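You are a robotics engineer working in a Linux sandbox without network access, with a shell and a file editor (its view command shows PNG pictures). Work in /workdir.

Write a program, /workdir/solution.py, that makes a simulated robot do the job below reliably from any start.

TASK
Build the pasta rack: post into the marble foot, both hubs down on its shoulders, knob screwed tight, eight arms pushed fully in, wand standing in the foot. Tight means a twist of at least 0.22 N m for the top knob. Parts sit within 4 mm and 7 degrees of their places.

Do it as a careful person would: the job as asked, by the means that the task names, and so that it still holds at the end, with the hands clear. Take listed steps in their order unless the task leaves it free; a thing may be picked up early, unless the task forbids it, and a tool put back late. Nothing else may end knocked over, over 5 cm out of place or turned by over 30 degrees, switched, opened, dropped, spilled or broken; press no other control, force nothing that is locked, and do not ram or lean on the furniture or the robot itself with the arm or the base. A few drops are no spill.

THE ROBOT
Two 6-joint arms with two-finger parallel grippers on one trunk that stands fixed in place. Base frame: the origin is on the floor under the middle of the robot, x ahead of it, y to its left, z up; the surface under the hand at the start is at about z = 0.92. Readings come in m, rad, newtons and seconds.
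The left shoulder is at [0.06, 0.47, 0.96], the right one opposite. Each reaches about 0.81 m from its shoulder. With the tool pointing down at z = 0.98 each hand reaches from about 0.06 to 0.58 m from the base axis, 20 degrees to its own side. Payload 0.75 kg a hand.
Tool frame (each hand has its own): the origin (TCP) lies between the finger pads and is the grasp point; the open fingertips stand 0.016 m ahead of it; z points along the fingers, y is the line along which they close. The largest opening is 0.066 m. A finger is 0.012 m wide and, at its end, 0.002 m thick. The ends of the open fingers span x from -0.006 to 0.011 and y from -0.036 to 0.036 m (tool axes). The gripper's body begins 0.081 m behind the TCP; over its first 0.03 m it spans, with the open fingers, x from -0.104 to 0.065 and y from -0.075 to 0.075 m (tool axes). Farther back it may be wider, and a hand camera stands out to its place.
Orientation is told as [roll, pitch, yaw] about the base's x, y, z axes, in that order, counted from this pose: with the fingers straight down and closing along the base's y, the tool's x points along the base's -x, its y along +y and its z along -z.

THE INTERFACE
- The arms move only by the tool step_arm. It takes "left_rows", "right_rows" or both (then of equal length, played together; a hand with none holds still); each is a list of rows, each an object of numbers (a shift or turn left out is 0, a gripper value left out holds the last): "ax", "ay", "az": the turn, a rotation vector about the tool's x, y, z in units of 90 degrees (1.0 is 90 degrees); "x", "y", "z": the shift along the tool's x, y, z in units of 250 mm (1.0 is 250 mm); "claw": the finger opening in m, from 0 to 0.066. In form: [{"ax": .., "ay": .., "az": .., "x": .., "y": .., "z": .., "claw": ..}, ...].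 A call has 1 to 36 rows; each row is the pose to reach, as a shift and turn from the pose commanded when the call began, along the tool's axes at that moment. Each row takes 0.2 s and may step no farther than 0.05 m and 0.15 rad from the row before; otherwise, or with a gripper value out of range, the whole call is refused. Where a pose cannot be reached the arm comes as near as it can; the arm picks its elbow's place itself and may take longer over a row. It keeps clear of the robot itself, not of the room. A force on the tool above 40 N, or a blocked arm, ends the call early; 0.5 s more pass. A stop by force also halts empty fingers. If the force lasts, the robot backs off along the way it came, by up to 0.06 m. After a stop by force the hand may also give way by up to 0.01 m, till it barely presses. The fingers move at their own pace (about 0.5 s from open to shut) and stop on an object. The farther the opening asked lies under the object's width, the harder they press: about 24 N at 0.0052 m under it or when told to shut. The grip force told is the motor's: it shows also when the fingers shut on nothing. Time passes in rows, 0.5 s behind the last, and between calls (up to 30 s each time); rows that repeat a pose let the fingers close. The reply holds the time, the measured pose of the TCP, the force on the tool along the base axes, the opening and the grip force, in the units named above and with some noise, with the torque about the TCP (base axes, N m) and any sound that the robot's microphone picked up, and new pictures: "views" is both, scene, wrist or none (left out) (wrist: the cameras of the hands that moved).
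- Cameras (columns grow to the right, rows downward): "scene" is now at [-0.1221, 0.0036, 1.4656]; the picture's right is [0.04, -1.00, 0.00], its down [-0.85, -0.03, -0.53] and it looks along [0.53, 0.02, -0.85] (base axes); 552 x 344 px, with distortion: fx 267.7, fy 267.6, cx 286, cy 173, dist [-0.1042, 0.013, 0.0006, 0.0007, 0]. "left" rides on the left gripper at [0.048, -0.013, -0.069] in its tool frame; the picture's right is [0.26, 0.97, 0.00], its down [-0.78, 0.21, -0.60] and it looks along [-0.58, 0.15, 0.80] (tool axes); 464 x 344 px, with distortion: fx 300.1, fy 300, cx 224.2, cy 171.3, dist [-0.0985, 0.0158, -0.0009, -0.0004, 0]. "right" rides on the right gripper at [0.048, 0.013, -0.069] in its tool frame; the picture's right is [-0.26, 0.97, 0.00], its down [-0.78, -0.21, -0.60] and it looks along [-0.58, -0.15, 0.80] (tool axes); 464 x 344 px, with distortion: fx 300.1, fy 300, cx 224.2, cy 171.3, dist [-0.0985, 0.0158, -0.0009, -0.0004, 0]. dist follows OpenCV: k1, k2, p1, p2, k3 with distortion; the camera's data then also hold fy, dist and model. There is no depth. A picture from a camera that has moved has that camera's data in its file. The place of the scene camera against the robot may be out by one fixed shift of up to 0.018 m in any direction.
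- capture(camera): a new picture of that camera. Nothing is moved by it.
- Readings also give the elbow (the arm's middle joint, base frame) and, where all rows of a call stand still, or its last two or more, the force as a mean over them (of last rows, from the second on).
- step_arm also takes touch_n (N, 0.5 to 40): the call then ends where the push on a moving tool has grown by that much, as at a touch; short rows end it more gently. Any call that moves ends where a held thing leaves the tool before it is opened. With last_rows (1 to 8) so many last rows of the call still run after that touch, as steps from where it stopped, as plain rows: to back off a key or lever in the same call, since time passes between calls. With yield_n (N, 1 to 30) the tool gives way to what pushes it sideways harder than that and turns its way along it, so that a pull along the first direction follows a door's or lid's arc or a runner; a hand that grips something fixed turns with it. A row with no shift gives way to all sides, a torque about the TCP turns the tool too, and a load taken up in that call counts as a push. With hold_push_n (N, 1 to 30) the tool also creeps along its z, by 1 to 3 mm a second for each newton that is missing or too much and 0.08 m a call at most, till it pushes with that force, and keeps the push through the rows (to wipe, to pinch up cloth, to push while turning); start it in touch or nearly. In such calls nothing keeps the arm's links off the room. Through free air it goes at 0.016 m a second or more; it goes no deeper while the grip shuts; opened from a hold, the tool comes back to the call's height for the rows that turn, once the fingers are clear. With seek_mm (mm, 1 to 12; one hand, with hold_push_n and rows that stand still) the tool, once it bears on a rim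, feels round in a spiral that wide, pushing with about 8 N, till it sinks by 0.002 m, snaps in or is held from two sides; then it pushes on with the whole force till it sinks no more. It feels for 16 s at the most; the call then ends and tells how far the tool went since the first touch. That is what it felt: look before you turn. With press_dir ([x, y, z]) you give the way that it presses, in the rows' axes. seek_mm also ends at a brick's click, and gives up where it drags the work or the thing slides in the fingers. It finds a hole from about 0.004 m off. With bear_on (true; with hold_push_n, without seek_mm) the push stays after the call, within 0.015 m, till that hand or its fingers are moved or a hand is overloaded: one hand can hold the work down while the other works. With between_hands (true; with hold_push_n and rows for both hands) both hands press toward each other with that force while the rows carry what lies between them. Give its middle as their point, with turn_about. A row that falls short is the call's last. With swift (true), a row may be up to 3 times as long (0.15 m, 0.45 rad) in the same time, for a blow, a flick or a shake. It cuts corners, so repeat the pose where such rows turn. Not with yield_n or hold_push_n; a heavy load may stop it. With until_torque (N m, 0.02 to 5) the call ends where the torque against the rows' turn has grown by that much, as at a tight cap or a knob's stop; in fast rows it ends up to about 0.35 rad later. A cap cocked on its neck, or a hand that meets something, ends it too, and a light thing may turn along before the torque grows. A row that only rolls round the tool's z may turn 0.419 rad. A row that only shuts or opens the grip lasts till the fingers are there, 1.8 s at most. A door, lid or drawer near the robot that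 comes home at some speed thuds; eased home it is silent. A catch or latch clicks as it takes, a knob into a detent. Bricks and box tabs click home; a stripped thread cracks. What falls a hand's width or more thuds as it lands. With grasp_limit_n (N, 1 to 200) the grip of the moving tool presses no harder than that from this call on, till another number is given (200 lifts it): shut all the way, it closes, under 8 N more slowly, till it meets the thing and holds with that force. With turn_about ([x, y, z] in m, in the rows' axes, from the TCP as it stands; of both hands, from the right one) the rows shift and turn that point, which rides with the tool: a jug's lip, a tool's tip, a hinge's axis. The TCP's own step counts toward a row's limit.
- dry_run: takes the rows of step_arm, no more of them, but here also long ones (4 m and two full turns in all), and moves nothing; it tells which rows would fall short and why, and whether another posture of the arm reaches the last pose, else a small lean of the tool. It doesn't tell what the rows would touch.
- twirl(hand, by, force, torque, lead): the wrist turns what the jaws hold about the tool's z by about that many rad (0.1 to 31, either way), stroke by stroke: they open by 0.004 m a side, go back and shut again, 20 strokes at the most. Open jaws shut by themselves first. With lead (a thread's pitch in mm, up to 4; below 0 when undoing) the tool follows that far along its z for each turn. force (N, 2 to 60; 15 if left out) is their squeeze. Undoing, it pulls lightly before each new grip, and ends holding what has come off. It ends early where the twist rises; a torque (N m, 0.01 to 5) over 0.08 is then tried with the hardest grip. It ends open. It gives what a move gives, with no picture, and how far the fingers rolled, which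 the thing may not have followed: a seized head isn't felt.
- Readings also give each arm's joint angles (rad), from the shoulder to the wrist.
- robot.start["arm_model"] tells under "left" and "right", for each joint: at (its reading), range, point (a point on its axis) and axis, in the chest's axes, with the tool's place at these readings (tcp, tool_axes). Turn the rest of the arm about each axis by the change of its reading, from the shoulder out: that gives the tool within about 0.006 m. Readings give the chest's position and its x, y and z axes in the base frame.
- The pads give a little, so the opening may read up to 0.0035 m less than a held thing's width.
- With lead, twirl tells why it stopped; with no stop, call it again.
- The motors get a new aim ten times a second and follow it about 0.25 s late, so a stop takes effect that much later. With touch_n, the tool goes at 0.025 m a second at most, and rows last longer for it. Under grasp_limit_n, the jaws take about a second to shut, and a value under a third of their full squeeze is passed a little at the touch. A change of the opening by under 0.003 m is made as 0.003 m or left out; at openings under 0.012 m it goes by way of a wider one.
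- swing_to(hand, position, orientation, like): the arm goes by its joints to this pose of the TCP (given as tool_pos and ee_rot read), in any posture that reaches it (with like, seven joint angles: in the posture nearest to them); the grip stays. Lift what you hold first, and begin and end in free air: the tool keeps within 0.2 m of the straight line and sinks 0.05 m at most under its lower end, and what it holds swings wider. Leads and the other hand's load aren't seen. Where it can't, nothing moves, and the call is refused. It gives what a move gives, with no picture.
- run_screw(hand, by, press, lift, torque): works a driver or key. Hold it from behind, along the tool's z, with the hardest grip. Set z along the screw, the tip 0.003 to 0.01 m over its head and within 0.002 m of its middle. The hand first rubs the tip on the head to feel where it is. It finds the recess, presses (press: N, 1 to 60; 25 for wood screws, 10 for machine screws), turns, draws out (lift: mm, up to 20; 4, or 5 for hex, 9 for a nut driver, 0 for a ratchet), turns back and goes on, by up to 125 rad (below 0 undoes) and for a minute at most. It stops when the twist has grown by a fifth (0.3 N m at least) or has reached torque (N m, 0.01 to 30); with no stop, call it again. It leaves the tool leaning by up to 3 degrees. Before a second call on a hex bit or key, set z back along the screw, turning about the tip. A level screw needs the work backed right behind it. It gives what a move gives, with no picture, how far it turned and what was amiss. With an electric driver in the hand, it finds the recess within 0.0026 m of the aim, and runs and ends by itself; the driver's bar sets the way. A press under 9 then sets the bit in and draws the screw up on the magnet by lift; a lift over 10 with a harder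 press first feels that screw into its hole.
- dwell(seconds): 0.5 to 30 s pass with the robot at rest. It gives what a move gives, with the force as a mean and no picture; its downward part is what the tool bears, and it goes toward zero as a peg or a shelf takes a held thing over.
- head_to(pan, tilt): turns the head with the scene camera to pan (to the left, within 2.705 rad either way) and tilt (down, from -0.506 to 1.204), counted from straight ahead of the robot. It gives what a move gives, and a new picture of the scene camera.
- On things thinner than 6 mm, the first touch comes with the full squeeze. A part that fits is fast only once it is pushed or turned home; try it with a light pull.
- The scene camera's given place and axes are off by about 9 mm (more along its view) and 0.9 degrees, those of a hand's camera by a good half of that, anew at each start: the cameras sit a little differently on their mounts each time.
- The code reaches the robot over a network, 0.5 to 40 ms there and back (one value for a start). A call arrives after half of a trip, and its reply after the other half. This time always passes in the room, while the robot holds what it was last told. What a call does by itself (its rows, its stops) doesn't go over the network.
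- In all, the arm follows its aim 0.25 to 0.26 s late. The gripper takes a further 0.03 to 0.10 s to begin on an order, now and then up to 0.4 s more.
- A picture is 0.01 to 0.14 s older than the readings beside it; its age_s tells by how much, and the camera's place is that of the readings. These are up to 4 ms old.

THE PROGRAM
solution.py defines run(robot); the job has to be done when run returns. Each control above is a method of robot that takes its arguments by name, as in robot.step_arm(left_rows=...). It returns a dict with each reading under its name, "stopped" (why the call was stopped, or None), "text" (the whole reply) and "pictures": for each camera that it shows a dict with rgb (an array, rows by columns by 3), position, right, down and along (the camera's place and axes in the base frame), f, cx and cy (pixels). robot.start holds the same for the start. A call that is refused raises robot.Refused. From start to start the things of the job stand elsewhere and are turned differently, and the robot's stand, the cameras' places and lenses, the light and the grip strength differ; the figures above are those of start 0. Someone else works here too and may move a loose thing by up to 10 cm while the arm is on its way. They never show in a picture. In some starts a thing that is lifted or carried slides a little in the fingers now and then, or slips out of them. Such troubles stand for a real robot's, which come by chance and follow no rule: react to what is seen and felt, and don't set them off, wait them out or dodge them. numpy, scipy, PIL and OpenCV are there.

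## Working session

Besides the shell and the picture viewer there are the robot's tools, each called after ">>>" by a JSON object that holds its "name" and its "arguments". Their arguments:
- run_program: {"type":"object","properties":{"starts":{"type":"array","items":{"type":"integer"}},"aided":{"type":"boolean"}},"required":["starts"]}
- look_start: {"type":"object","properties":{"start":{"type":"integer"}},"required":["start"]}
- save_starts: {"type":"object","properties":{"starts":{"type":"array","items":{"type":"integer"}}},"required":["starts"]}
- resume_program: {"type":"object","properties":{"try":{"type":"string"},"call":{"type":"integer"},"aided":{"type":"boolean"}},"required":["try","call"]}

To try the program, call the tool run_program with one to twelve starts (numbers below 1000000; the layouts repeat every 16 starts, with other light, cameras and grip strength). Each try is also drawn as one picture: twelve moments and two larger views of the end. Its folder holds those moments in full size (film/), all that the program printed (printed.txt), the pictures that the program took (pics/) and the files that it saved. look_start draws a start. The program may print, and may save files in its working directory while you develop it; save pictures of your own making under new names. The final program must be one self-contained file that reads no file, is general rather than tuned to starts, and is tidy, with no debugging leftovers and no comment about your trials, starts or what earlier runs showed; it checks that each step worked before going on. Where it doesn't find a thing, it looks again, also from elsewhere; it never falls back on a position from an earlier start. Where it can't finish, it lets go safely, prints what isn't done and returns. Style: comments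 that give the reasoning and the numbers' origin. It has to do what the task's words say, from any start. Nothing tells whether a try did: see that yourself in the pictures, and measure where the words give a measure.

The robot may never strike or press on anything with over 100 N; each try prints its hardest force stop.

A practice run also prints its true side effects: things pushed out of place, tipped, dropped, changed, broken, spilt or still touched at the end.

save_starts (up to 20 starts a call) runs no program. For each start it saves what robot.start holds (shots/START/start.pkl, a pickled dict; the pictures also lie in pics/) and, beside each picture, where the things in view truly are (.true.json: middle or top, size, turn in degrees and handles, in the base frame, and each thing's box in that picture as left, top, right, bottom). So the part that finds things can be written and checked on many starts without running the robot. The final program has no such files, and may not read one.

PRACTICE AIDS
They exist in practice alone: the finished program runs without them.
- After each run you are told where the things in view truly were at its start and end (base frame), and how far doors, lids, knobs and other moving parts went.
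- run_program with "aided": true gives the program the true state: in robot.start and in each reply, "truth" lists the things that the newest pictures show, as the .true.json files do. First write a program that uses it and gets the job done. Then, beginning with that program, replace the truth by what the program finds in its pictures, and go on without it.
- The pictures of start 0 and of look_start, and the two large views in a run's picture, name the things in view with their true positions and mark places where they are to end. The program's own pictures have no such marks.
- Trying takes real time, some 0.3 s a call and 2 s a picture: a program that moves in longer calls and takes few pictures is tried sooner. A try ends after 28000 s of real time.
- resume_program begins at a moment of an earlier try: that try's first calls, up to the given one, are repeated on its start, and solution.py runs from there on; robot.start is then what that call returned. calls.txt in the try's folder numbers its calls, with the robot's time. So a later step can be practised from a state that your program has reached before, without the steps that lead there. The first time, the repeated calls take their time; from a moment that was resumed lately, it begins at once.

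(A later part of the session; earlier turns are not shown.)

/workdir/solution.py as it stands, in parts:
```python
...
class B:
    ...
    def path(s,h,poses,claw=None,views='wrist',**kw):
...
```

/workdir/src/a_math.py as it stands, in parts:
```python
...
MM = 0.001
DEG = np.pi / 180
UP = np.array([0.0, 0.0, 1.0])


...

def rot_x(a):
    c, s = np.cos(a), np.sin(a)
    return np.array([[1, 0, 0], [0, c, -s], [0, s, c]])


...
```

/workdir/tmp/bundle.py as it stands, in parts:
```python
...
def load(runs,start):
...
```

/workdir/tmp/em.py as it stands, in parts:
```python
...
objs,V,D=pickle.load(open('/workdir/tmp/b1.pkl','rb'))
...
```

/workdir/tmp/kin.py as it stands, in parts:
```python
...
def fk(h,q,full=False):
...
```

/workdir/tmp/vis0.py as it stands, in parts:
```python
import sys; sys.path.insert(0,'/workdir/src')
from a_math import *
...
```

View /workdir/start0/pics/000_scene.png

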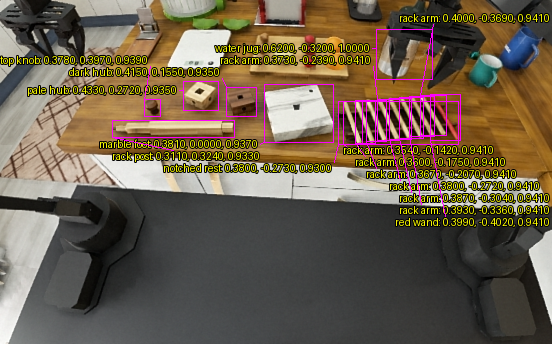

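```bash
cd /workdir && cat tmp/em3.py tmp/fing.py solution.py tmp/sheet.py; rm -f tmp/b0.pkl; cat shots/0/pics/000_scene.true.json | head -c 2500; python3 -c "
import pickle
s=pickle.load(open('shots/0/start.pkl','rb'));print(s.keys()); print({k:v for k,v in s['pictures']['left'].items() if k!='rgb'})"
```

```text
from em import *
S=shapes(D)
objs0,V=pickle.load(open('/workdir/tmp/b0.pkl','rb'))
def fkx(h,q,e):
    # e: 6x6 twist before each joint
    s=-1 if h=='left' else 1
    T=twisted(pose([0.06,-0.47*s,0.96]),e[0])@pose(rotation=rot_z(s*q[0]))
    T=twisted(T,e[1])@pose(rotation=rot_y(q[1]))@pose([0.059549,0,0.3])
    T=twisted(T,e[2])@pose(rotation=rot_y(q[2]))@pose([0,0,0.3])
    T=twisted(T,e[3])@pose(rotation=rot_z(s*q[3]))
    T=twisted(T,e[4])@pose(rotation=rot_y(q[4]))
    T=twisted(T,e[5])@pose(rotation=rot_z(s*q[5]))@pose([0,0,0.1997])
    return T
def model(h,x,d):
    dq=x[:6]+x[12:18]*d['tau']+x[18:24]*np.tanh(d['tau']/np.array([1,.3,.2,.05,.05,.02]))
    return twisted(fkx(h,d['q']+dq,x[24:60].reshape(6,6))@d['M'],x[6:12])
if __name__=='__main__':
 for h,x in(('left',np.r_[np.array([1.32,-0.95,1.21,-2.17,-3.11,-5.23])*DEG,-.003,-.001,-.0025,np.array([.26,-1,-.39])*DEG]),('right',np.r_[np.array([-1.89,-0.39,0.54,4.95,-0.19,3.06])*DEG,.0008,.001,-.0008,0,0,0])):
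    Dt=prep(V,h)
    for d in Dt: d['M']=inverse(pose(*fk(h,d['q'])))@d['v'].told
    x=np.r_[x,np.zeros(48)]
    for it,(name,free) in enumerate((('base',np.r_[:12,24:29]),)*3+(('base+comp',np.r_[:18,24:29]),('base+comp+lash',np.r_[:29]),('all',np.r_[:60]))):
        if it<4:
          for d in Dt:
            v=d['v']; C0=model(h,x,d); C=C0; P=np.diag([1/2e-3**2]*3+[1/(0.4*DEG)**2]*3)*0.3
            for W in(8,6,4,3,3,2,2):
                k,idx,X,uv,n,off,w,Jx=measure(v,C,objs,S,W); Jm=-np.c_[Jx,np.cross(X,Jx)]; v.H=Jm.T@(w[:,None]*Jm)+1e-3*P
                C=twisted(C,np.linalg.solve(v.H+P*(W>2),Jm.T@(w*off)+(W>2)*P@twist_between(C,C0)))
            v.C=C; v.q=np.mean((np.abs(off)<0.7)&(w>0.1)); v.n=len(off)
        G=[d for d in Dt if d['v'].q>0.8]
        Ls=[np.linalg.inv(np.linalg.cholesky(np.linalg.inv(d['v'].H)*0.5**2+np.diag([.3e-3**2]*3+[(0.05*DEG)**2]*3))) for d in G]
        sig=np.r_[[.1]*6,[.003]*3,[.01]*3,[.01]*12,[.005,.005,.005,.02,.02,.02],[.001,.001,.001,.003,.003,.003]*5]
        def res(y):
            z=x.copy(); z[free]=y
            return np.r_[np.concatenate([L@twist_between(d['v'].C,model(h,z,d)) for d,L in zip(G,Ls)]),y/sig[free]]
        s=least_squares(res,x[free],x_scale=sig[free],loss='soft_l1',f_scale=2,max_nfev=12); x[free]=s.x
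        E=np.array([twist_between(d['v'].C,model(h,x,d)) for d in G])*[1e3,1e3,1e3,57.3,57.3,57.3]
        if it<2: continue
        print(h,len(G),len(Dt),name,'cost',round(s.cost),'res',np.round(1.48*np.median(np.abs(E),0),2))
        print('   off',np.round(x[:6]/DEG,2),'mount',np.round(x[6:9]*1e3,1),np.round(x[9:12]/DEG,2),'comp',np.round(x[12:18]/DEG,2),'lash',np.round(x[18:24]/DEG,2))
        print(np.round(x[24:60].reshape(6,6)*[1e3,1e3,1e3,57.3,57.3,57.3],2)[:6 if name=='all' else 1])
from em import *
L=pickle.load(open('/workdir/runs/004_start0/log.pkl','rb'))
M0={'right':twisted(MOUNT['right'],np.r_[.0008,.0005,.0004,np.array([0,0,.09])*DEG]),'left':twisted(MOUNT['left'],np.r_[-.0019,.0004,-.0041,np.array([.25,-.7,-.27])*DEG])}
VV=[]
for h in('right','left'):
    Lh=[l for l in L if l['h']==h]
    for l in Lh[-6:-2]+Lh[3:12:3]: v=View(l['r']['pictures'][h]); v.hand=h; v.w_=l['r'][h+'_gripper_width']; VV.append(v)
# outer edge x,y at z=15 and z=-20 ; tip y,z ; lower edge x,y at z=15 and z=-35
g0=np.array([9.5,0.8,19,12, -0.3,15, 0,-0.3,-16,-0.3])
def pts(g,w):
    g=g*MM; P=[];T=[]
    for s in(1,-1):
        for a,b,n in(((g[0],g[1],.015),(g[2],g[3],-.02),14),((.009,g[4],g[5]),(.0005,g[4],g[5]),5),((g[6],g[7],.015),(g[8],g[9],-.035),14)):
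            a=np.array(a);b=np.array(b); a[1]=s*(a[1]+w/2); b[1]=s*(b[1]+w/2); t=(np.arange(n)+.5)/n
            P.append(a+t[:,None]*(b-a)); T.append(np.tile(unit(b-a),(n,1)))
    return np.vstack(P),np.vstack(T)
x=np.r_[g0,np.zeros(12)]
def cam(x,h): return twisted(M0[h],x[10:16]*[MM,MM,MM,DEG,DEG,DEG] if h=='right' else x[16:]*[MM,MM,MM,DEG,DEG,DEG])
for W in(25,18,12,8,6,4,3,2,2):
    obs=[]
    for v in VV:
        P,T=pts(x[:10],v.w_); Ci=inverse(cam(x,v.hand)); uv=v.project(carry(Ci,P)); t=unit(v.project(carry(Ci,P+1e-4*T))-uv); n=np.c_[t[:,1],-t[:,0]]
        off,g=v.edges(uv,n,W); ok=v.usable(uv)&(g>12)
        if v.w_<0.03: ok&=np.tile(np.r_[np.arange(14)<8,[0]*19],2).astype(bool)|((np.arange(66)>=33)==(v.hand=='right'))
        obs.append((uv+off[:,None]*n,n,ok))
    def res(x):
        r=[((v.project(carry(inverse(cam(x,v.hand)),pts(x[:10],v.w_)[0]))-p)*n).sum(1)[ok] for v,(p,n,ok) in zip(VV,obs)]
        pr=[]
        for h,y in(('right',x[10:16]),('left',x[16:])):
            D=cam(x,h)@inverse(M0[h]); rv=rot_log(D[:3,:3]); pr+=[D[:3,3]/MM/0.2,rv/DEG/[.05,.05,.5]]
        return np.r_[np.concatenate(r),(x[:10]-g0)/10,np.concatenate(pr)]
    s=least_squares(res,x,loss='soft_l1',f_scale=0.3 if W<7 else 2); x=s.x
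print(np.round(x,2),np.median(np.abs(s.fun)),np.mean(np.abs(s.fun)<1))
ims=[]
for v in VV[:4]+VV[7:11]:
    im=(255*(v.raw[...,::-1]/255.)**0.6).astype(np.uint8).copy(); P,T=pts(x[:10],v.w_); Ci=inverse(cam(x,v.hand))
    for u in v.project(carry(Ci,P)): cv2.circle(im,tuple(map(int,np.round(u))),1,(0,255,0),-1)
    for s in(1,-1):
        for H in([(10.5,-1,16),(10.5,2,16),(-1,-1,16),(-1,2,16),(25,-1,-45),(25,21,-45),(-21,-1,-55),(-10,21,-55)],[(25,-1,-43),(25,34,-43),(32,-1,-52),(32,34,-52),(25,-1,-70),(25,34,-70),(0,-1,-70),(0,34,-70)]):
            Q=np.array(H)*MM; Q[:,1]=s*(Q[:,1]+v.w_/2); Q=np.vstack([np.linspace(a,b,9) for a in Q for b in Q]); X=carry(Ci,Q); X=X[X[:,2]>0.005]; X=X[np.abs(X[:,:2]).max(1)<1.5*X[:,2]]
            if len(X): cv2.polylines(im,[cv2.convexHull(v.project(X).astype(np.int32))],True,(255,0,255))
    ims.append(im)
cv2.imwrite('s1.png',np.vstack([np.hstack(ims[:4]),np.hstack(ims[4:])]))
import numpy as np, pickle, os, sys, time
sys.path.insert(0,'/workdir/tmp')
from kin import *
LOG=[]
class B:
    def __init__(s,robot):
        s.robot=robot; s.r=robot.start
        s.cmd={h:pose(s.r,h) for h in('left','right')}
        s.q={h:np.array(s.r[h+'_joint angles'])[J] for h in('left','right')}
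    def path(s,h,poses,claw=None,views='wrist',**kw):
        for i in range(0,len(poses),36):
            p0,Q=s.cmd[h]; rows=[]
            for p,R in poses[i:i+36]:
                d=Q.T@(np.array(p)-p0); w=Rot.from_matrix(Q.T@R).as_rotvec()
                row=dict(zip(('x','y','z'),map(float,d/0.25))); row.update(zip(('ax','ay','az'),map(float,w/(np.pi/2))))
                if claw is not None: row['claw']=claw
                rows.append(row)
            s.r=s.robot.step_arm(**{h+'_rows':rows},views=views if i+36>=len(poses) else 'none',**kw)
            s.cmd[h]=(np.array(p),R)
        pm,Rm=pose(s.r,h)
        print(h,np.round(p,3),'err',np.round((pm-p)*1000,1),np.round(np.degrees(Rot.from_matrix(Rm@R.T).as_rotvec()),2),s.r['stopped'],np.round(np.array(s.r[h+'_joint angles'])[J]-s.q[h],3),[k for k in s.r if 'reach' in k])
        LOG.append(dict(h=h,p=p,R=R,q=s.q[h],r=s.r))
    def jm(s,h,q,hold=3,**kw):
        q0=s.q[h]; n=1
        while True:
            P=[fk(h,q0+(q-q0)*t) for t in np.linspace(0,1,n+1)]
            if all(np.linalg.norm(a[0]-b[0])<0.04 and Rot.from_matrix(a[1].T@b[1]).magnitude()<0.13 for a,b in zip(P,P[1:])) and np.abs(q-q0).max()/n<0.15: break
            n+=1
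        s.q[h]=q
        s.path(h,P[1:]+[P[-1]]*hold,**kw)

def rpy(R): return [float(a) for a in Rot.from_matrix(R@R0).as_euler('xyz')]
def q7(q): return [float(a) for a in np.insert(q,2,0)]
def run(robot):
    np.set_printoptions(suppress=True,linewidth=170)
    b=B(robot); h='right'
    def swing(q):
        p,R=fk(h,q); t=b.r['clock']
        b.r=robot.swing_to(hand=h,position=[float(a) for a in p],orientation=rpy(R),like=q7(q)); b.cmd[h]=(p,R); b.q[h]=q
        print('swing',b.r['clock']-t,np.round(np.array(b.r[h+'_joint angles'])[J]-q,3),b.r['stopped'],[k for k in b.r if k not in robot.start])
    import io,contextlib
    def quiet(P,**kw):
        with contextlib.redirect_stdout(io.StringIO()): b.path(h,P,views='none',**kw)
        pm,Rm=pose(b.r,h); return np.r_[(pm-P[-1][0])*1000,np.degrees(Rot.from_matrix(Rm@P[-1][1].T).as_rotvec())]
    q0=np.array([0.8,0.1,1.3,0.8,0.9,1.0]); swing(q0); p0,R=fk(h,q0)
    for nm,d in(('down',[0,0,-1]),('x',[1,0,0]),('-y',[0,-1,0])):
      d=np.array(d)
      for n,hold,kw in((3,0,{}),(12,0,{}),(12,4,{}),(3,0,dict(touch_n=30))):
        E=[]
        for rep in range(6):
            quiet([(p0-0.03*d,R)])
            t=b.r['clock']
            E.append(quiet([(p0-0.03*d*(1-(i+1)/n),R) for i in range(n)]+[(p0,R)]*hold,**kw))
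        print(nm,n,hold,kw,'mean',np.round(np.mean(E,0),2),'sd',np.round(np.std(E,0),2),round(b.r['clock']-t,1))
    print('still rows')
    for i in range(6): print(np.round(quiet([(p0,R)]*(1 if i<3 else 10)),2),b.r[h+'_joint angles'])
    print('dwell')
    for i in range(3):
        b.r=robot.dwell(seconds=0.5); print(b.r[h+'_tool_pos'],b.r[h+'_ee_rot'])
    for i in range(3):
        b.r=robot.capture(camera=h); print(b.r.get(h+'_tool_pos'),b.r['pictures'][h]['position'])
    print('creep 0.5mm')
    for i in range(1,12):
        pp=p0+[0,-0.0005*i,0]; print(np.round(quiet([(pp,R)]),2))
    swing(np.array([0.7,-0.1,1.5,-0.8,-0.8,-1.0]))
    swing(np.array([0.7,-0.1,1.5,-0.8,0.8,-1.0]))
    swing(np.array([0.7,-0.1,1.5,-0.8,0.8,2.9]))
    b.jm(h,np.array([0.7,-0.1,1.5,0.3,-0.8,2.0]),views='none')
    b.jm(h,np.array([0.7,-0.1,1.5,1.3,0.8,2.0]),views='none')
    b.jm(h,np.array([0.7,-0.1,1.5,0.3,0.15,2.0]),views='none')
    b.jm(h,np.array([0.7,-0.1,1.5,1.3,0.15,1.0]),views='none')
    # look at the right hand with the left camera
    qr=ik('right',np.array([0.35,-0.03,1.2]),rz(1.4)@ry(np.pi/2-0.2))[0]; swing(qr)
    for roll in(0,1.57):
        q=qr.copy(); q[5]+=roll if q[5]<1 else -roll; h='right'; swing(q)
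        h='left'
        for yaw,tg,pit,d in((-0.9,[0.33,-0.12,1.21],60,0.3),(-0.2,[0.33,-0.12,1.21],55,0.28)):
            R=rz(yaw)@ry(np.pi-np.radians(pit)); al=R@[-0.58,0.15,0.8]; p=np.array(tg)-al*d-R@[0.048,-0.013,-0.069]
            s=ik('left',p,R)
            if s: swing(s[0]); b.r=robot.capture(camera='left'); LOG.append(dict(r=b.r))
        LOG.append(dict(r=robot.capture(camera='scene')))
    pickle.dump(LOG,open('log.pkl','wb'))
import sys,cv2,numpy as np
def sheet(files,out,cols=3,scale=1.0):
    ims=[]
    for f in files:
        im=cv2.imread(f)
        im=cv2.resize(im,(int(464*scale),int(344*scale)),interpolation=cv2.INTER_CUBIC) if im.shape[1]!=552 else cv2.resize(im,(int(464*scale),int(344*scale)),interpolation=cv2.INTER_AREA)
        cv2.putText(im,f.split('/')[-1],(3,14),0,0.45,(0,255,255),1)
        ims.append(im)
    while len(ims)%cols: ims.append(np.zeros_like(ims[0]))
    cv2.imwrite(out,np.vstack([np.hstack(ims[i:i+cols]) for i in range(0,len(ims),cols)]))
if __name__=='__main__':
    sheet(sys.argv[4:],sys.argv[1],int(sys.argv[2]),float(sys.argv[3]))
{"time_s": 0.0, "things": [{"name": "marble foot", "centre": [0.381, 0.0, 0.937], "size": [0.15, 0.15, 0.035], "yaw": 16.0, "tilt": 0, "foot_top_z": [0.92, 0.955], "box": [264, 84, 333, 142]}, {"name": "rack post", "centre": [0.311, 0.324, 0.933], "size": [0.026, 0.026, 0.328], "yaw": 93.0, "tilt": 90, "foot_top_z": [0.92, 0.946], "box": [112, 120, 234, 137]}, {"name": "pale hub", "centre": [0.433, 0.272, 0.935], "size": [0.064, 0.064, 0.03], "yaw": 66.0, "tilt": 0, "foot_top_z": [0.92, 0.95], "box": [183, 81, 218, 110]}, {"name": "dark hub", "centre": [0.415, 0.155, 0.935], "size": [0.064, 0.064, 0.03], "yaw": -67.0, "tilt": 0, "foot_top_z": [0.92, 0.95], "box": [226, 87, 256, 116]}, {"name": "rack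 arm", "centre": [0.354, -0.142, 0.941], "size": [0.14, 0.011, 0.011], "yaw": 12.0, "tilt": 14, "foot_top_z": [0.935, 0.948], "box": [343, 101, 362, 144]}, {"name": "rack arm", "centre": [0.36, -0.175, 0.941], "size": [0.14, 0.011, 0.011], "yaw": 12.0, "tilt": 14, "foot_top_z": [0.935, 0.948], "box": [355, 100, 375, 143]}, {"name": "rack arm", "centre": [0.367, -0.207, 0.941], "size": [0.14, 0.011, 0.011], "yaw": 12.0, "tilt": 14, "foot_top_z": [0.935, 0.948], "box": [366, 100, 386, 141]}, {"name": "rack arm", "centre": [0.373, -0.239, 0.941], "size": [0.14, 0.011, 0.011], "yaw": 12.0, "tilt": 14, "foot_top_z": [0.935, 0.948], "box": [377, 99, 399, 140]}, {"name": "rack arm", "centre": [0.38, -0.272, 0.941], "size": [0.14, 0.011, 0.011], "yaw": 12.0, "tilt": 14, "foot_top_z": [0.935, 0.948], "box": [389, 98, 411, 139]}, {"name": "rack arm", "centre": [0.387, -0.304, 0.941], "size": [0.14, 0.011, 0.011], "yaw": 12.0, "tilt": 14, "foot_top_z": [0.935, 0.948], "box": [399, 97, 423, 138]}, {"name": "rack arm", "centre": [0.393, -0.336, 0.941], "size": [0.14, 0.011, 0.011], "yaw": 12.0, "tilt": 14, "foot_top_z": [0.935, 0.948], "box": [409, 96, 434, 136]}, {"name": "rack arm", "centre": [0.4, -0.369, 0.941], "size": [0.14, 0.011, 0.011], "yaw": 12.0, "tilt": 14, "foot_top_z": [0.935, 0.948], "box": [420, 95, 446, 135]}, {"name": "red wand", "centre": [0.399, -0.402, 0.941], "size": [0.014, 0.014, 0.165], "yaw": -78.0, "tilt": 90, "foot_top_z": [0.932, 0.949], "box": [430, 94, 460, 140]}, {"name": "top knob", "centre": [0.378, 0.397, 0.939], "size": [0.034, 0.034, 0.038], "yaw": 126.0, "tilt": 0, "foot_top_z": [0.92, 0.958], "box": [144, 99, 160, 116]}, {"name": "notched rest", "centre": [0.38, -0.273, 0.93], "size": [0.31, 0.1, 0.021], "yaw": -78.0, "tilt": 0, "foot_dict_keys(['stopped',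 'text', 'clock', 'left_tool_pos', 'left_ee_rot', 'left_wrist_force', 'left_moment', 'left_gripper_width', 'left_finger_force', 'left_joint angles', 'left_elbow', 'right_tool_pos', 'right_ee_rot', 'right_wrist_force', 'right_moment', 'right_gripper_width', 'right_finger_force', 'right_joint angles', 'right_elbow', 'chest position', 'chest axes', 'head pan, tilt', 'pictures', 'arm_model'])
{'position': array([0.2532, 0.4577, 1.228 ]), 'right': array([-0.2575,  0.9662,  0.0014]), 'down': array([0.779 , 0.2068, 0.592 ]), 'along': array([ 0.5718,  0.1535, -0.806 ]), 'f': 300.1, 'cx': 224.2, 'cy': 171.3, 'fy': 300.0, 'dist': array([-0.0985,  0.0158, -0.0009, -0.0004,  0.    ]), 'model': 'radial', 'age_s': 0.025}
```

```bash
cd /workdir && ls runs/004_start0 runs/004_start0/pics | head -70; cat runs/006_start0/printed.txt | head -60
```

```text
runs/004_start0:
calls.txt
film
film.png
log.pkl
pics
printed.txt
solution.py

runs/004_start0/pics:
000_left.json
000_left.png
000_right.json
000_right.png
000_scene.json
000_scene.png
001_right.json
001_right.png
003_right.json
003_right.png
004_right.json
004_right.png
006_right.json
006_right.png
007_right.json
007_right.png
008_right.json
008_right.png
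010_right.json
010_right.png
011_right.json
011_right.png
012_right.json
012_right.png
014_right.json
014_right.png
015_right.json
015_right.png
016_right.json
016_right.png
018_right.json
018_right.png
019_right.json
019_right.png
021_right.json
021_right.png
022_right.json
022_right.png
023_right.json
023_right.png
025_right.json
025_right.png
026_right.json
026_right.png
028_right.json
028_right.png
029_right.json
029_right.png
030_right.json
030_right.png
032_right.json
032_right.png
033_right.json
033_right.png
035_right.json
035_right.png
036_right.json
036_right.png
038_right.json
038_right.png
swing 1.8 [ 0.003  0.001  0.    -0.013  0.006  0.002] None []
down 3 0 {} mean [  4.18   4.49 -15.15  -1.62   0.98  -0.05] sd [0.54 0.18 0.94 0.08 0.07 0.06] 1.1
down 12 0 {} mean [  4.53   4.43 -16.35  -1.68   1.06  -0.08] sd [0.21 0.07 0.56 0.04 0.05 0.04] 2.9
down 12 4 {} mean [  4.7    4.44 -15.91  -1.66   1.04  -0.11] sd [0.33 0.23 0.43 0.02 0.01 0.04] 3.7
down 3 0 {'touch_n': 30} mean [  5.01   4.64 -16.63  -1.74   1.08  -0.07] sd [0.18 0.11 0.72 0.04 0.05 0.05] 1.8
x 3 0 {} mean [-0.32  0.03 -9.58 -1.11  0.48 -0.28] sd [0.18 0.18 0.27 0.   0.   0.03] 1.2
x 12 0 {} mean [-0.22  0.59 -9.6  -1.09  0.5  -0.29] sd [0.37 0.25 0.22 0.03 0.04 0.03] 2.9
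x 12 4 {} mean [-0.22  0.39 -8.88 -1.03  0.46 -0.29] sd [0.24 0.3  0.41 0.04 0.01 0.05] 3.7
x 3 0 {'touch_n': 30} mean [-0.49  0.13 -9.25 -1.08  0.5  -0.3 ] sd [0.36 0.3  0.47 0.02 0.04 0.03] 1.7
-y 3 0 {} mean [  6.86   7.76 -20.71  -1.78   1.27  -0.19] sd [0.34 0.22 0.27 0.05 0.04 0.1 ] 1.1
-y 12 0 {} mean [  6.95   7.71 -21.08  -1.86   1.31  -0.07] sd [0.26 0.15 0.35 0.01 0.03 0.  ] 2.9
-y 12 4 {} mean [  6.81   7.21 -21.38  -1.84   1.4   -0.08] sd [0.38 0.1  0.35 0.01 0.03 0.02] 3.8
-y 3 0 {'touch_n': 30} mean [  6.55   7.81 -20.91  -1.8    1.31  -0.1 ] sd [0.35 0.3  0.2  0.04 0.01 0.03] 1.8
still rows
[  6.65   7.31 -21.15  -1.83   1.44  -0.07] [0.803, 0.138, 0.0, 1.3, 0.792, 0.899, 1.004]
[  6.55   7.21 -21.25  -1.83   1.44  -0.07] [0.803, 0.138, 0.0, 1.3, 0.792, 0.899, 1.004]
[  6.45   7.01 -21.25  -1.83   1.44  -0.07] [0.803, 0.138, 0.0, 1.3, 0.792, 0.899, 1.004]
[  6.05   6.51 -21.25  -1.83   1.44  -0.18] [0.803, 0.136, 0.0, 1.302, 0.792, 0.899, 1.004]
[  5.85   6.11 -21.15  -1.83   1.44  -0.18] [0.801, 0.136, 0.0, 1.304, 0.792, 0.899, 1.004]
[  5.65   5.91 -20.85  -1.83   1.44  -0.07] [0.801, 0.134, 0.0, 1.306, 0.792, 0.899, 1.004]
dwell
[0.3514, -0.0089, 1.1965] [1.063, 0.313, -0.258]
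[0.3513, -0.009, 1.1966] [1.063, 0.313, -0.258]
[0.3512, -0.0091, 1.1968] [1.063, 0.313, -0.258]
None [ 0.3063 -0.0538  1.2543]
None [ 0.3063 -0.0538  1.2543]
None [ 0.3063 -0.0538  1.2543]
creep 0.5mm
[  5.45   6.01 -20.35  -1.83   1.44  -0.07]
[  5.35   6.51 -20.35  -1.83   1.44  -0.07]
[  5.55   7.01 -20.35  -1.83   1.44  -0.07]
[  5.95   7.11 -20.25  -1.72   1.41  -0.16]
[  5.85   7.51 -20.25  -1.72   1.41  -0.16]
[  5.85   7.51 -20.75  -1.74   1.35  -0.05]
[  6.15   7.71 -20.85  -1.74   1.35  -0.11]
[  6.55   7.91 -20.75  -1.74   1.35  -0.11]
[  6.35   8.21 -20.85  -1.74   1.35  -0.11]
[  6.25   8.61 -20.95  -1.84   1.38  -0.07]
[  5.85   7.71 -20.95  -1.74   1.35  -0.11]
swing 2.5999999999999943 [ 0.003  0.034 -0.001  0.004  0.008  0.002] None []
swing 2.5 [ 0.002  0.03   0.003  0.001 -0.004  0.   ] None []
swing 3.5999999999999943 [0.002 0.028 0.004 0.002 0.001 0.001] None []
right [ 0.423 -0.22   1.474] err [ 11.9  10.1 -14.9] [-1.38  1.7   0.13] None [ 0.     0.027  0.006 -0.002  0.004  0.   ] []
right [ 0.329 -0.063  1.301] err [  7.    5.6 -15.9] [-1.51  1.05 -0.1 ] None [ 0.     0.025  0.006 -0.005  0.001 -0.005] []
right [ 0.455 -0.125  1.321] err [  5.8   7.2 -16.8] [-0.83  1.76  0.42] None [ 0.     0.025  0.008  0.053  0.004 -0.043] []
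right [ 0.44  -0.112  1.341] err [  7.6   6.1 -15.9] [-1.11  1.28 -0.23] None [ 0.002  0.025  0.008  0.002 -0.003 -0.003] []
swing 3.099999999999966 [-0.003  0.002 -0.002 -0.01  -0.003  0.004] None []
swing 0.7000000000000455 [-0.002  0.004 -0.002 -0.01  -0.003  0.002] None []
swing 2.5 [-0.006 -0.     0.003  0.013  0.003 -0.008] None []
Traceback (most recent call last):
  File "solution.py", line 75, in run
    q=qr.copy(); q[5]+=roll if q[5]<1 else -roll; h='right'; swing(q)
                                                             ~~~~~^^^
  File "solution.py", line 38, in swing
    p,R=fk(h,q); t=b.r['clock']
                   ~~~^^^^^^^^^
```

```bash
cd /workdir && cat > tmp/kp.py <<'E'
import sys,pickle; sys.path.insert(0,'/workdir/tmp')
from kin import *
np.set_printoptions(suppress=True,linewidth=170,precision=3)
import matplotlib
E
python3 - <<'E'
import sys,pickle; sys.path.insert(0,'/workdir/tmp')
from kin import *
np.set_printoptions(suppress=True,linewidth=170,precision=3)
L=pickle.load(open('runs/004_start0/log.pkl','rb'))
print(L[3]['r']['text'])
for h in('left','right'):
    A=[];B=[];G=[]
    for l in L:
        if l['h']!=h or 'q' not in l: continue
        r=l['r']; qm=np.array(r[h+'_joint angles'])[J]; p,R,ax,pts=fk(h,qm,True)
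        if np.abs(qm-l['q']).max()>0.06: continue
        Jm=np.vstack([np.cross(ax,p-pts).T,ax.T])
        f=r.get(h+'_mean force',r[h+'_wrist_force'])
        tau=Jm.T@np.r_[f,r[h+'_moment']]
        A.append(qm-l['q']);B.append(tau); G.append((Jm.T@[0,0,-1,0,0,0]))
    A=np.array(A);B=np.array(B);G=np.array(G)
    for j in range(6):
        X=np.c_[A[:,j],np.ones(len(A))]; c=np.linalg.lstsq(X,B[:,j],rcond=None)[0]
        X2=np.c_[X,G[:,j]]; c2=np.linalg.lstsq(X2,B[:,j],rcond=None)[0]
        print(h,j,len(A),c,'res',np.std(X@c-B[:,j]).round(3),'sd',np.std(B[:,j]).round(3),c2,np.std(X2@c2-B[:,j]).round(3),'lag range',np.percentile(A[:,j],[5,25,50,75,95]))
E
```

```text
clock: 13.5
left_tool_pos: [0.3002, 0.47, 1.1582]
left_ee_rot: [0.002, 0.007, 0.002]
left_wrist_force: [-0.3, 1.4, -0.2]
left_mean force: [-0.45, 0.23, -0.55]
left_moment: [-0.02, -0.11, -0.04]
left_gripper_width: 0.0659
left_finger_force: 0.0
left_joint angles: [0.002, -0.337, 0.0, 1.585, -0.002, 1.901, 0.002]
left_elbow: [0.0172, 0.4701, 1.2629]
right_tool_pos: [0.5063, -0.179, 1.1146]
right_ee_rot: [-0.545, 1.293, -1.764]
right_wrist_force: [12.6, 3.6, 2.1]
right_mean force: [13.87, 3.72, 2.49]
right_moment: [-0.12, -0.08, -0.26]
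right_gripper_width: 0.0659
right_finger_force: 0.1
right_joint angles: [0.209, 0.644, 0.0, 0.935, 1.332, 1.723, 1.669]
right_elbow: [0.2829, -0.423, 1.1639]
right joints allow a turn about the tool's z of: [1.396, -4.712]
chest position: [-0.0001, 0.0001, 0.9601]
chest axes: [[1.0, 0.0, 0.0], [0.0, 1.0, 0.0], [0.0, 0.0, 1.0]]
head pan, tilt: [0.042, 1.014]
left 0 42 [38.408 -0.427] res 0.741 sd 0.776 [38.408 -0.427  0.   ] 0.741 lag range [-0.001  0.002  0.004  0.007  0.011]
left 1 42 [15.429  0.336] res 0.759 sd 0.786 [14.157 -0.462  2.186] 0.736 lag range [-0.007 -0.002  0.014  0.019  0.033]
left 2 42 [199.804  -0.414] res 1.489 sd 2.046 [213.632   1.495  -5.303] 1.426 lag range [-0.007 -0.004 -0.002  0.008  0.013]
left 3 42 [1.393 0.063] res 0.318 sd 0.318 [ 1.27   0.057 -0.134] 0.318 lag range [-0.019 -0.011 -0.008 -0.003  0.006]
left 4 42 [29.401 -0.214] res 1.46 sd 1.475 [29.113 -0.217  0.119] 1.46 lag range [-0.004 -0.002  0.001  0.007  0.014]
left 5 42 [ 0.921 -0.002] res 0.035 sd 0.036 [ 0.921 -0.002 -0.   ] 0.035 lag range [-0.013 -0.002  0.001  0.004  0.017]
right 0 42 [58.243 -0.028] res 1.011 sd 1.053 [58.243 -0.028  0.   ] 1.011 lag range [-0.007 -0.005 -0.     0.001  0.008]
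right 1 42 [19.96   0.223] res 0.842 sd 0.882 [21.906  0.946 -1.94 ] 0.83 lag range [-0.01  -0.005  0.007  0.017  0.027]
right 2 42 [88.476  0.016] res 2.076 sd 2.327 [103.145   4.342 -12.116] 1.859 lag range [-0.018 -0.006 -0.004  0.008  0.013]
right 3 42 [11.071  0.01 ] res 0.425 sd 0.435 [ 1.369 -0.057 -1.805] 0.393 lag range [-0.013 -0.004  0.002  0.008  0.013]
right 4 42 [-4.38  -0.142] res 1.563 sd 1.563 [-3.211 -0.11  -1.284] 1.561 lag range [-0.005 -0.002  0.001  0.004  0.011]
right 5 42 [ 1.301 -0.006] res 0.041 sd 0.043 [ 1.301 -0.006 -0.   ] 0.041 lag range [-0.013 -0.006 -0.002  0.005  0.015]
```

```bash
cd /workdir && python3 tmp/sheet.py tmp/s1.png 4 0.85 $(ls runs/004_start0/pics/*_right.png | sed -n '5p;9p;14p;18p') $(ls runs/004_start0/pics/*_left.png | sed -n '4p;8p;12p;16p;20p;24p;28p;32p')
```

```text
(no output)
```

View /workdir/tmp/s1.png

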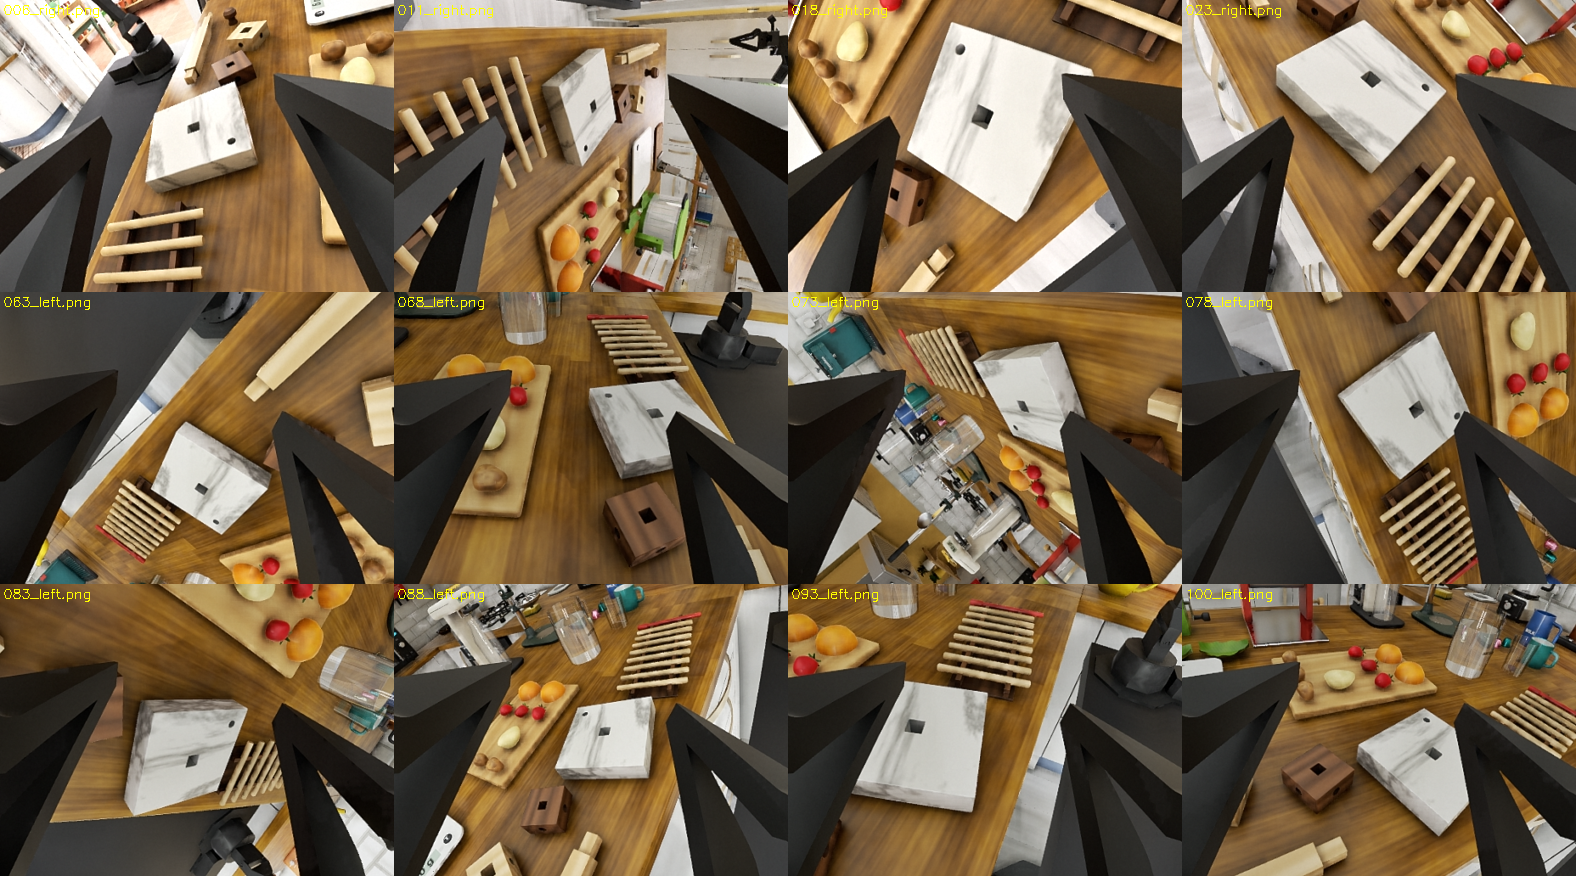

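```bash
cd /workdir && sed -n 1,25p tmp/em.py | cut -c1-220; python3 - <<'E'
import sys,pickle; sys.path.insert(0,'/workdir/tmp')
from kin import *
np.set_printoptions(suppress=True,linewidth=170,precision=4)
def grav(h,q):
    p,R,ax,pts=fk(h,q,True); e,w=pts[2],pts[3]
    ms=[(0.8,pts[0]+0.7*(e-pts[0]),1),(0.75,e+0.55*(w-e),2),(0.75,w+0.08*R[:,2],5)]
    return np.array([sum(m*9.81*np.cross(c-pts[j],[0,0,-1])@ax[j] for m,c,k in ms if k>=j) for j in range(6)])
L=pickle.load(open('runs/004_start0/log.pkl','rb'))
for h in('left','right'):
    Lh=[l for l in L if l['h']==h and 'q' in l]; D=[]
    for a,l in zip(Lh,Lh[1:]):
        qm=np.array(l['r'][h+'_joint angles'])[J]
        if np.abs(qm-l['q']).max()>0.06: continue
        D.append((qm-l['q'],l['q']-a['q'],grav(h,qm)))
    lag,dq,g=[np.array(x) for x in zip(*D)]
    for j in range(6):
        m=np.abs(dq[:,j])>0.06; s=-np.sign(dq[m,j]); X=np.c_[g[m,j],s,s*np.abs(g[m,j]),np.ones(m.sum())]
        if j in(0,5): X[:,[0,2]]=0
        c=np.linalg.lstsq(X,lag[m,j],rcond=None)[0]
        print(h,j,m.sum(),c,'res',np.std(X@c-lag[m,j]).round(4),'g range',g[m,j].min().round(2),g[m,j].max().round(2))
E
```

```text
from bundle import *
from kin import fk, ik
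from scipy.optimize import least_squares
objs,V,D=pickle.load(open('/workdir/tmp/b1.pkl','rb'))
MOUNT={'right':pose([0.04801,0.01254,-0.06979],rot_exp([-0.44817,-0.58284,1.75862])),'left':pose([0.04813,-0.01279,-0.06997],rot_exp([-0.54348,-0.41855,1.26322]))}
def grav(h,q):
    p,R,ax,pts=fk(h,q,True); w=pts[3]
    ms=[(0.8,pts[1]+0.6*(pts[2]-pts[1]),1),(0.33,pts[2]+0.35*(w-pts[2]),2),(0.41,pts[2]+0.85*(w-pts[2]),3),(0.12,w+0.04*R[:,2],4),(0.55,w+0.1*R[:,2]-0.01*R[:,0],5)]
    return np.array([sum(np.cross(c-pts[j],[0,0,-9.81*m])@ax[j] for m,c,l in ms if l>=j) for j in range(6)])
def prep(V,h):
    out=[];prev=None
    for v in V:
        if v.hand!=h: continue
        q=np.array(v.r[h+'_joint angles'])[JI]
        out.append(dict(q=q,tau=grav(h,q),v=v,e=(q-v.qc) if v.qc is not None else np.zeros(6)))
    return out
if __name__=='__main__':
  for h in('right','left'):
    Dt=[d for d in prep(V,h) if d['v'].q>0.8]
    d=[twist_between(pose(*fk(h,x['q']))@MOUNT[h],x['v'].told) for x in Dt]; print(h,len(Dt),'told vs fk',np.std(d,0)*[1e3,1e3,1e3,57,57,57])
    def model(x,d,mode):
        dq=x[:6].copy()
        if mode>=1: dq+=x[12:18]*d['tau']
        if mode>=2: dq+=x[18:24]*np.tanh(d['tau']/np.array([1,.3,.2,.05,.05,.02]))
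        if mode>=3: dq+=x[24:30]*np.tanh(d['e']/0.003)
left 0 31 [0.     0.0025 0.     0.0053] res 0.0062 g range 0.0 0.0
left 1 30 [0.0025 0.0098 0.0011 0.0002] res 0.0034 g range -0.5 7.86
left 2 28 [ 0.0067 -0.0053  0.0031 -0.0219] res 0.0044 g range 3.09 3.97
left 3 31 [-0.0086  0.0045 -0.0055 -0.0102] res 0.0114 g range -0.57 0.38
left 4 29 [0.0013 0.0006 0.0222 0.0013] res 0.0062 g range -0.15 0.51
left 5 34 [0.     0.0005 0.     0.0019] res 0.0127 g range -0.0 0.0
right 0 31 [ 0.      0.0012  0.     -0.0001] res 0.0046 g range 0.0 0.0
right 1 25 [ 0.0042  0.0163 -0.0003 -0.0104] res 0.0041 g range 0.34 7.53
right 2 33 [ 0.0232 -0.0302  0.0109 -0.0814] res 0.0093 g range 2.93 3.88
right 3 33 [-0.0173 -0.0023  0.0122 -0.0023] res 0.0057 g range -0.57 0.42
right 4 28 [-0.0037  0.004  -0.0019  0.0023] res 0.0032 g range -0.26 0.45
right 5 33 [ 0.      0.0027  0.     -0.0002] res 0.008 g range -0.0 0.0
```

```bash
cd /workdir && python3 - <<'E'
s=open('src/a_math.py').read()
s=s[:s.index('def rot_x')]+'''def turn(axis, angle):
    """The pose (or a stack of them) that is turned about the x, y or z axis."""
    angle = np.asarray(angle, float)
    i, j = {'x': (1, 2), 'y': (2, 0), 'z': (0, 1)}[axis]
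    T = np.tile(np.eye(4), angle.shape + (1, 1))
    T[..., i, i] = T[..., j, j] = np.cos(angle)
    T[..., j, i] = np.sin(angle)
    T[..., i, j] = -T[..., j, i]
    return T


def pose(position=(0, 0, 0), rotation=None):
    position = np.asarray(position, float)
    T = np.tile(np.eye(4), position.shape[:-1] + (1, 1))
    T[..., :3, 3] = position
    if rotation is not None:
        T[..., :3, :3] = rotation
    return T


def rot_exp(vector):
    return Rotation.from_rotvec(vector).as_matrix()


def rot_log(matrix):
    return Rotation.from_matrix(matrix).as_rotvec()


def inverse(T):
    back = np.swapaxes(T[..., :3, :3], -1, -2)
    return pose(-(back @ T[..., :3, 3:])[..., 0], back)


def carry(T, points):
    return np.asarray(points, float) @ T[:3, :3].T + T[:3, 3]


def shifted(T, shift):
    """T moved by a shift that is given in the outer frame."""
    return pose(T[..., :3, 3] + shift, T[..., :3, :3])


def twisted(T, twist):
    return T @ pose(twist[..., :3], rot_exp(twist[..., 3:]))


def twist_between(A, B):
    D = inverse(A) @ B
    return np.concatenate([D[..., :3, 3], rot_log(D[..., :3, :3])], -1)


def adjoint(T):
    """Takes a small twist in T's axes to the outer frame, told about that frame's origin."""
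    R, A = T[:3, :3], np.zeros((6, 6))
    A[:3, :3] = A[3:, 3:] = R
    A[:3, 3:] = np.cross(T[:3, 3], R.T).T
    return A


def axes_along(z, x):
    """The rotation whose z axis is z and whose x axis comes nearest to x."""
    z = unit(z)
    y = unit(np.cross(z, x))
    return np.stack([np.cross(y, z), y, np.broadcast_to(z, y.shape)], -1)


def spread(shift, angle):
    """Six standard deviations of a twist, from mm and degrees."""
    return np.r_[np.broadcast_to(shift, 3) * MM, np.broadcast_to(angle, 3) * DEG]


def norm(v):
    return np.linalg.norm(v, axis=-1)


def unit(v):
    v = np.asarray(v, float)
    return v / np.maximum(norm(v), 1e-12)[..., None]


def wrap(angle, period=2 * np.pi):
    return (angle + period / 2) % period - period / 2


def heading(v):
    return np.arctan2(v[..., 1], v[..., 0])
'''
s=s.replace("UP = np.array([0.0, 0.0, 1.0])","UP = np.array([0.0, 0.0, 1.0])\nTABLE = 0.92")
import shutil; shutil.copy('src/a_math.py','tmp/a_math.py')
open('src/a_math.py','w').write(s)
E
sed -i "s#sys.path.insert(0,'/workdir/src')#sys.path.insert(0,'/workdir/tmp')#" tmp/vis0.py
python3 - <<'E'
import json,glob,collections,numpy as np
D=collections.defaultdict(list)
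for k in range(16):
    seen={}
    for f in glob.glob(f'/workdir/shots/{k}/pics/*.true.json'):
        for t in json.load(open(f))['things']:
            if t['name']!='rack arm': seen[t['name']]=t
    for n,t in seen.items(): D[n].append(t)
for n,L in D.items():
    c=np.array([t['centre'] for t in L]); print(n,len(L),c.min(0),c.max(0),L[0]['size'],L[0]['foot_top_z'],[int(t['yaw']) for t in L][:6])
E
```

```text
marble foot 16 [ 0.366 -0.043  0.937] [0.463 0.018 0.937] [0.15, 0.15, 0.035] [0.92, 0.955] [16, 66, -97, 94, 97, -155]
rack post 16 [0.284 0.23  0.933] [0.364 0.324 0.933] [0.026, 0.026, 0.328] [0.92, 0.946] [93, 88, 91, 93, 85, 88]
pale hub 16 [0.384 0.086 0.935] [0.533 0.511 0.935] [0.064, 0.064, 0.03] [0.92, 0.95] [66, 22, 118, -87, 163, 13]
dark hub 16 [0.383 0.123 0.935] [0.496 0.426 0.935] [0.064, 0.064, 0.03] [0.92, 0.95] [-67, 53, -26, -85, -100, 69]
red wand 16 [ 0.335 -0.483  0.941] [ 0.454 -0.389  0.941] [0.014, 0.014, 0.165] [0.932, 0.949] [-78, -92, -85, -76, -83, -95]
top knob 16 [0.284 0.132 0.939] [0.619 0.459 0.939] [0.034, 0.034, 0.038] [0.92, 0.958] [126, -75, -165, -77, -128, -114]
notched rest 16 [ 0.341 -0.352  0.93 ] [ 0.451 -0.258  0.93 ] [0.31, 0.1, 0.021] [0.92, 0.941] [-78, -92, -85, -76, -83, -95]
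water jug 13 [ 0.62 -0.32  1.  ] [ 0.67 -0.32  1.  ] [0.145, 0.1, 0.16] [0.92, 1.08] [-90, -90, -90, -90, -90, -90]
tumbler 1 [ 0.58  -0.46   0.968] [ 0.58  -0.46   0.968] [0.068, 0.068, 0.095] [0.92, 1.015] [176]
orange half 1 [ 0.65  -0.16   0.951] [ 0.65  -0.16   0.951] [0.066, 0.066, 0.03] [0.936, 0.966] [-168]Traceback (most recent call last):
  File "<stdin>", line 10, in <module>
KeyError: 'size'
```

```bash
cd /workdir && python3 tmp/sheet.py tmp/s1.png 3 1.15 shots/{1,3,6,9,13,15}/pics/000_scene.png
```

```text
(no output)
```

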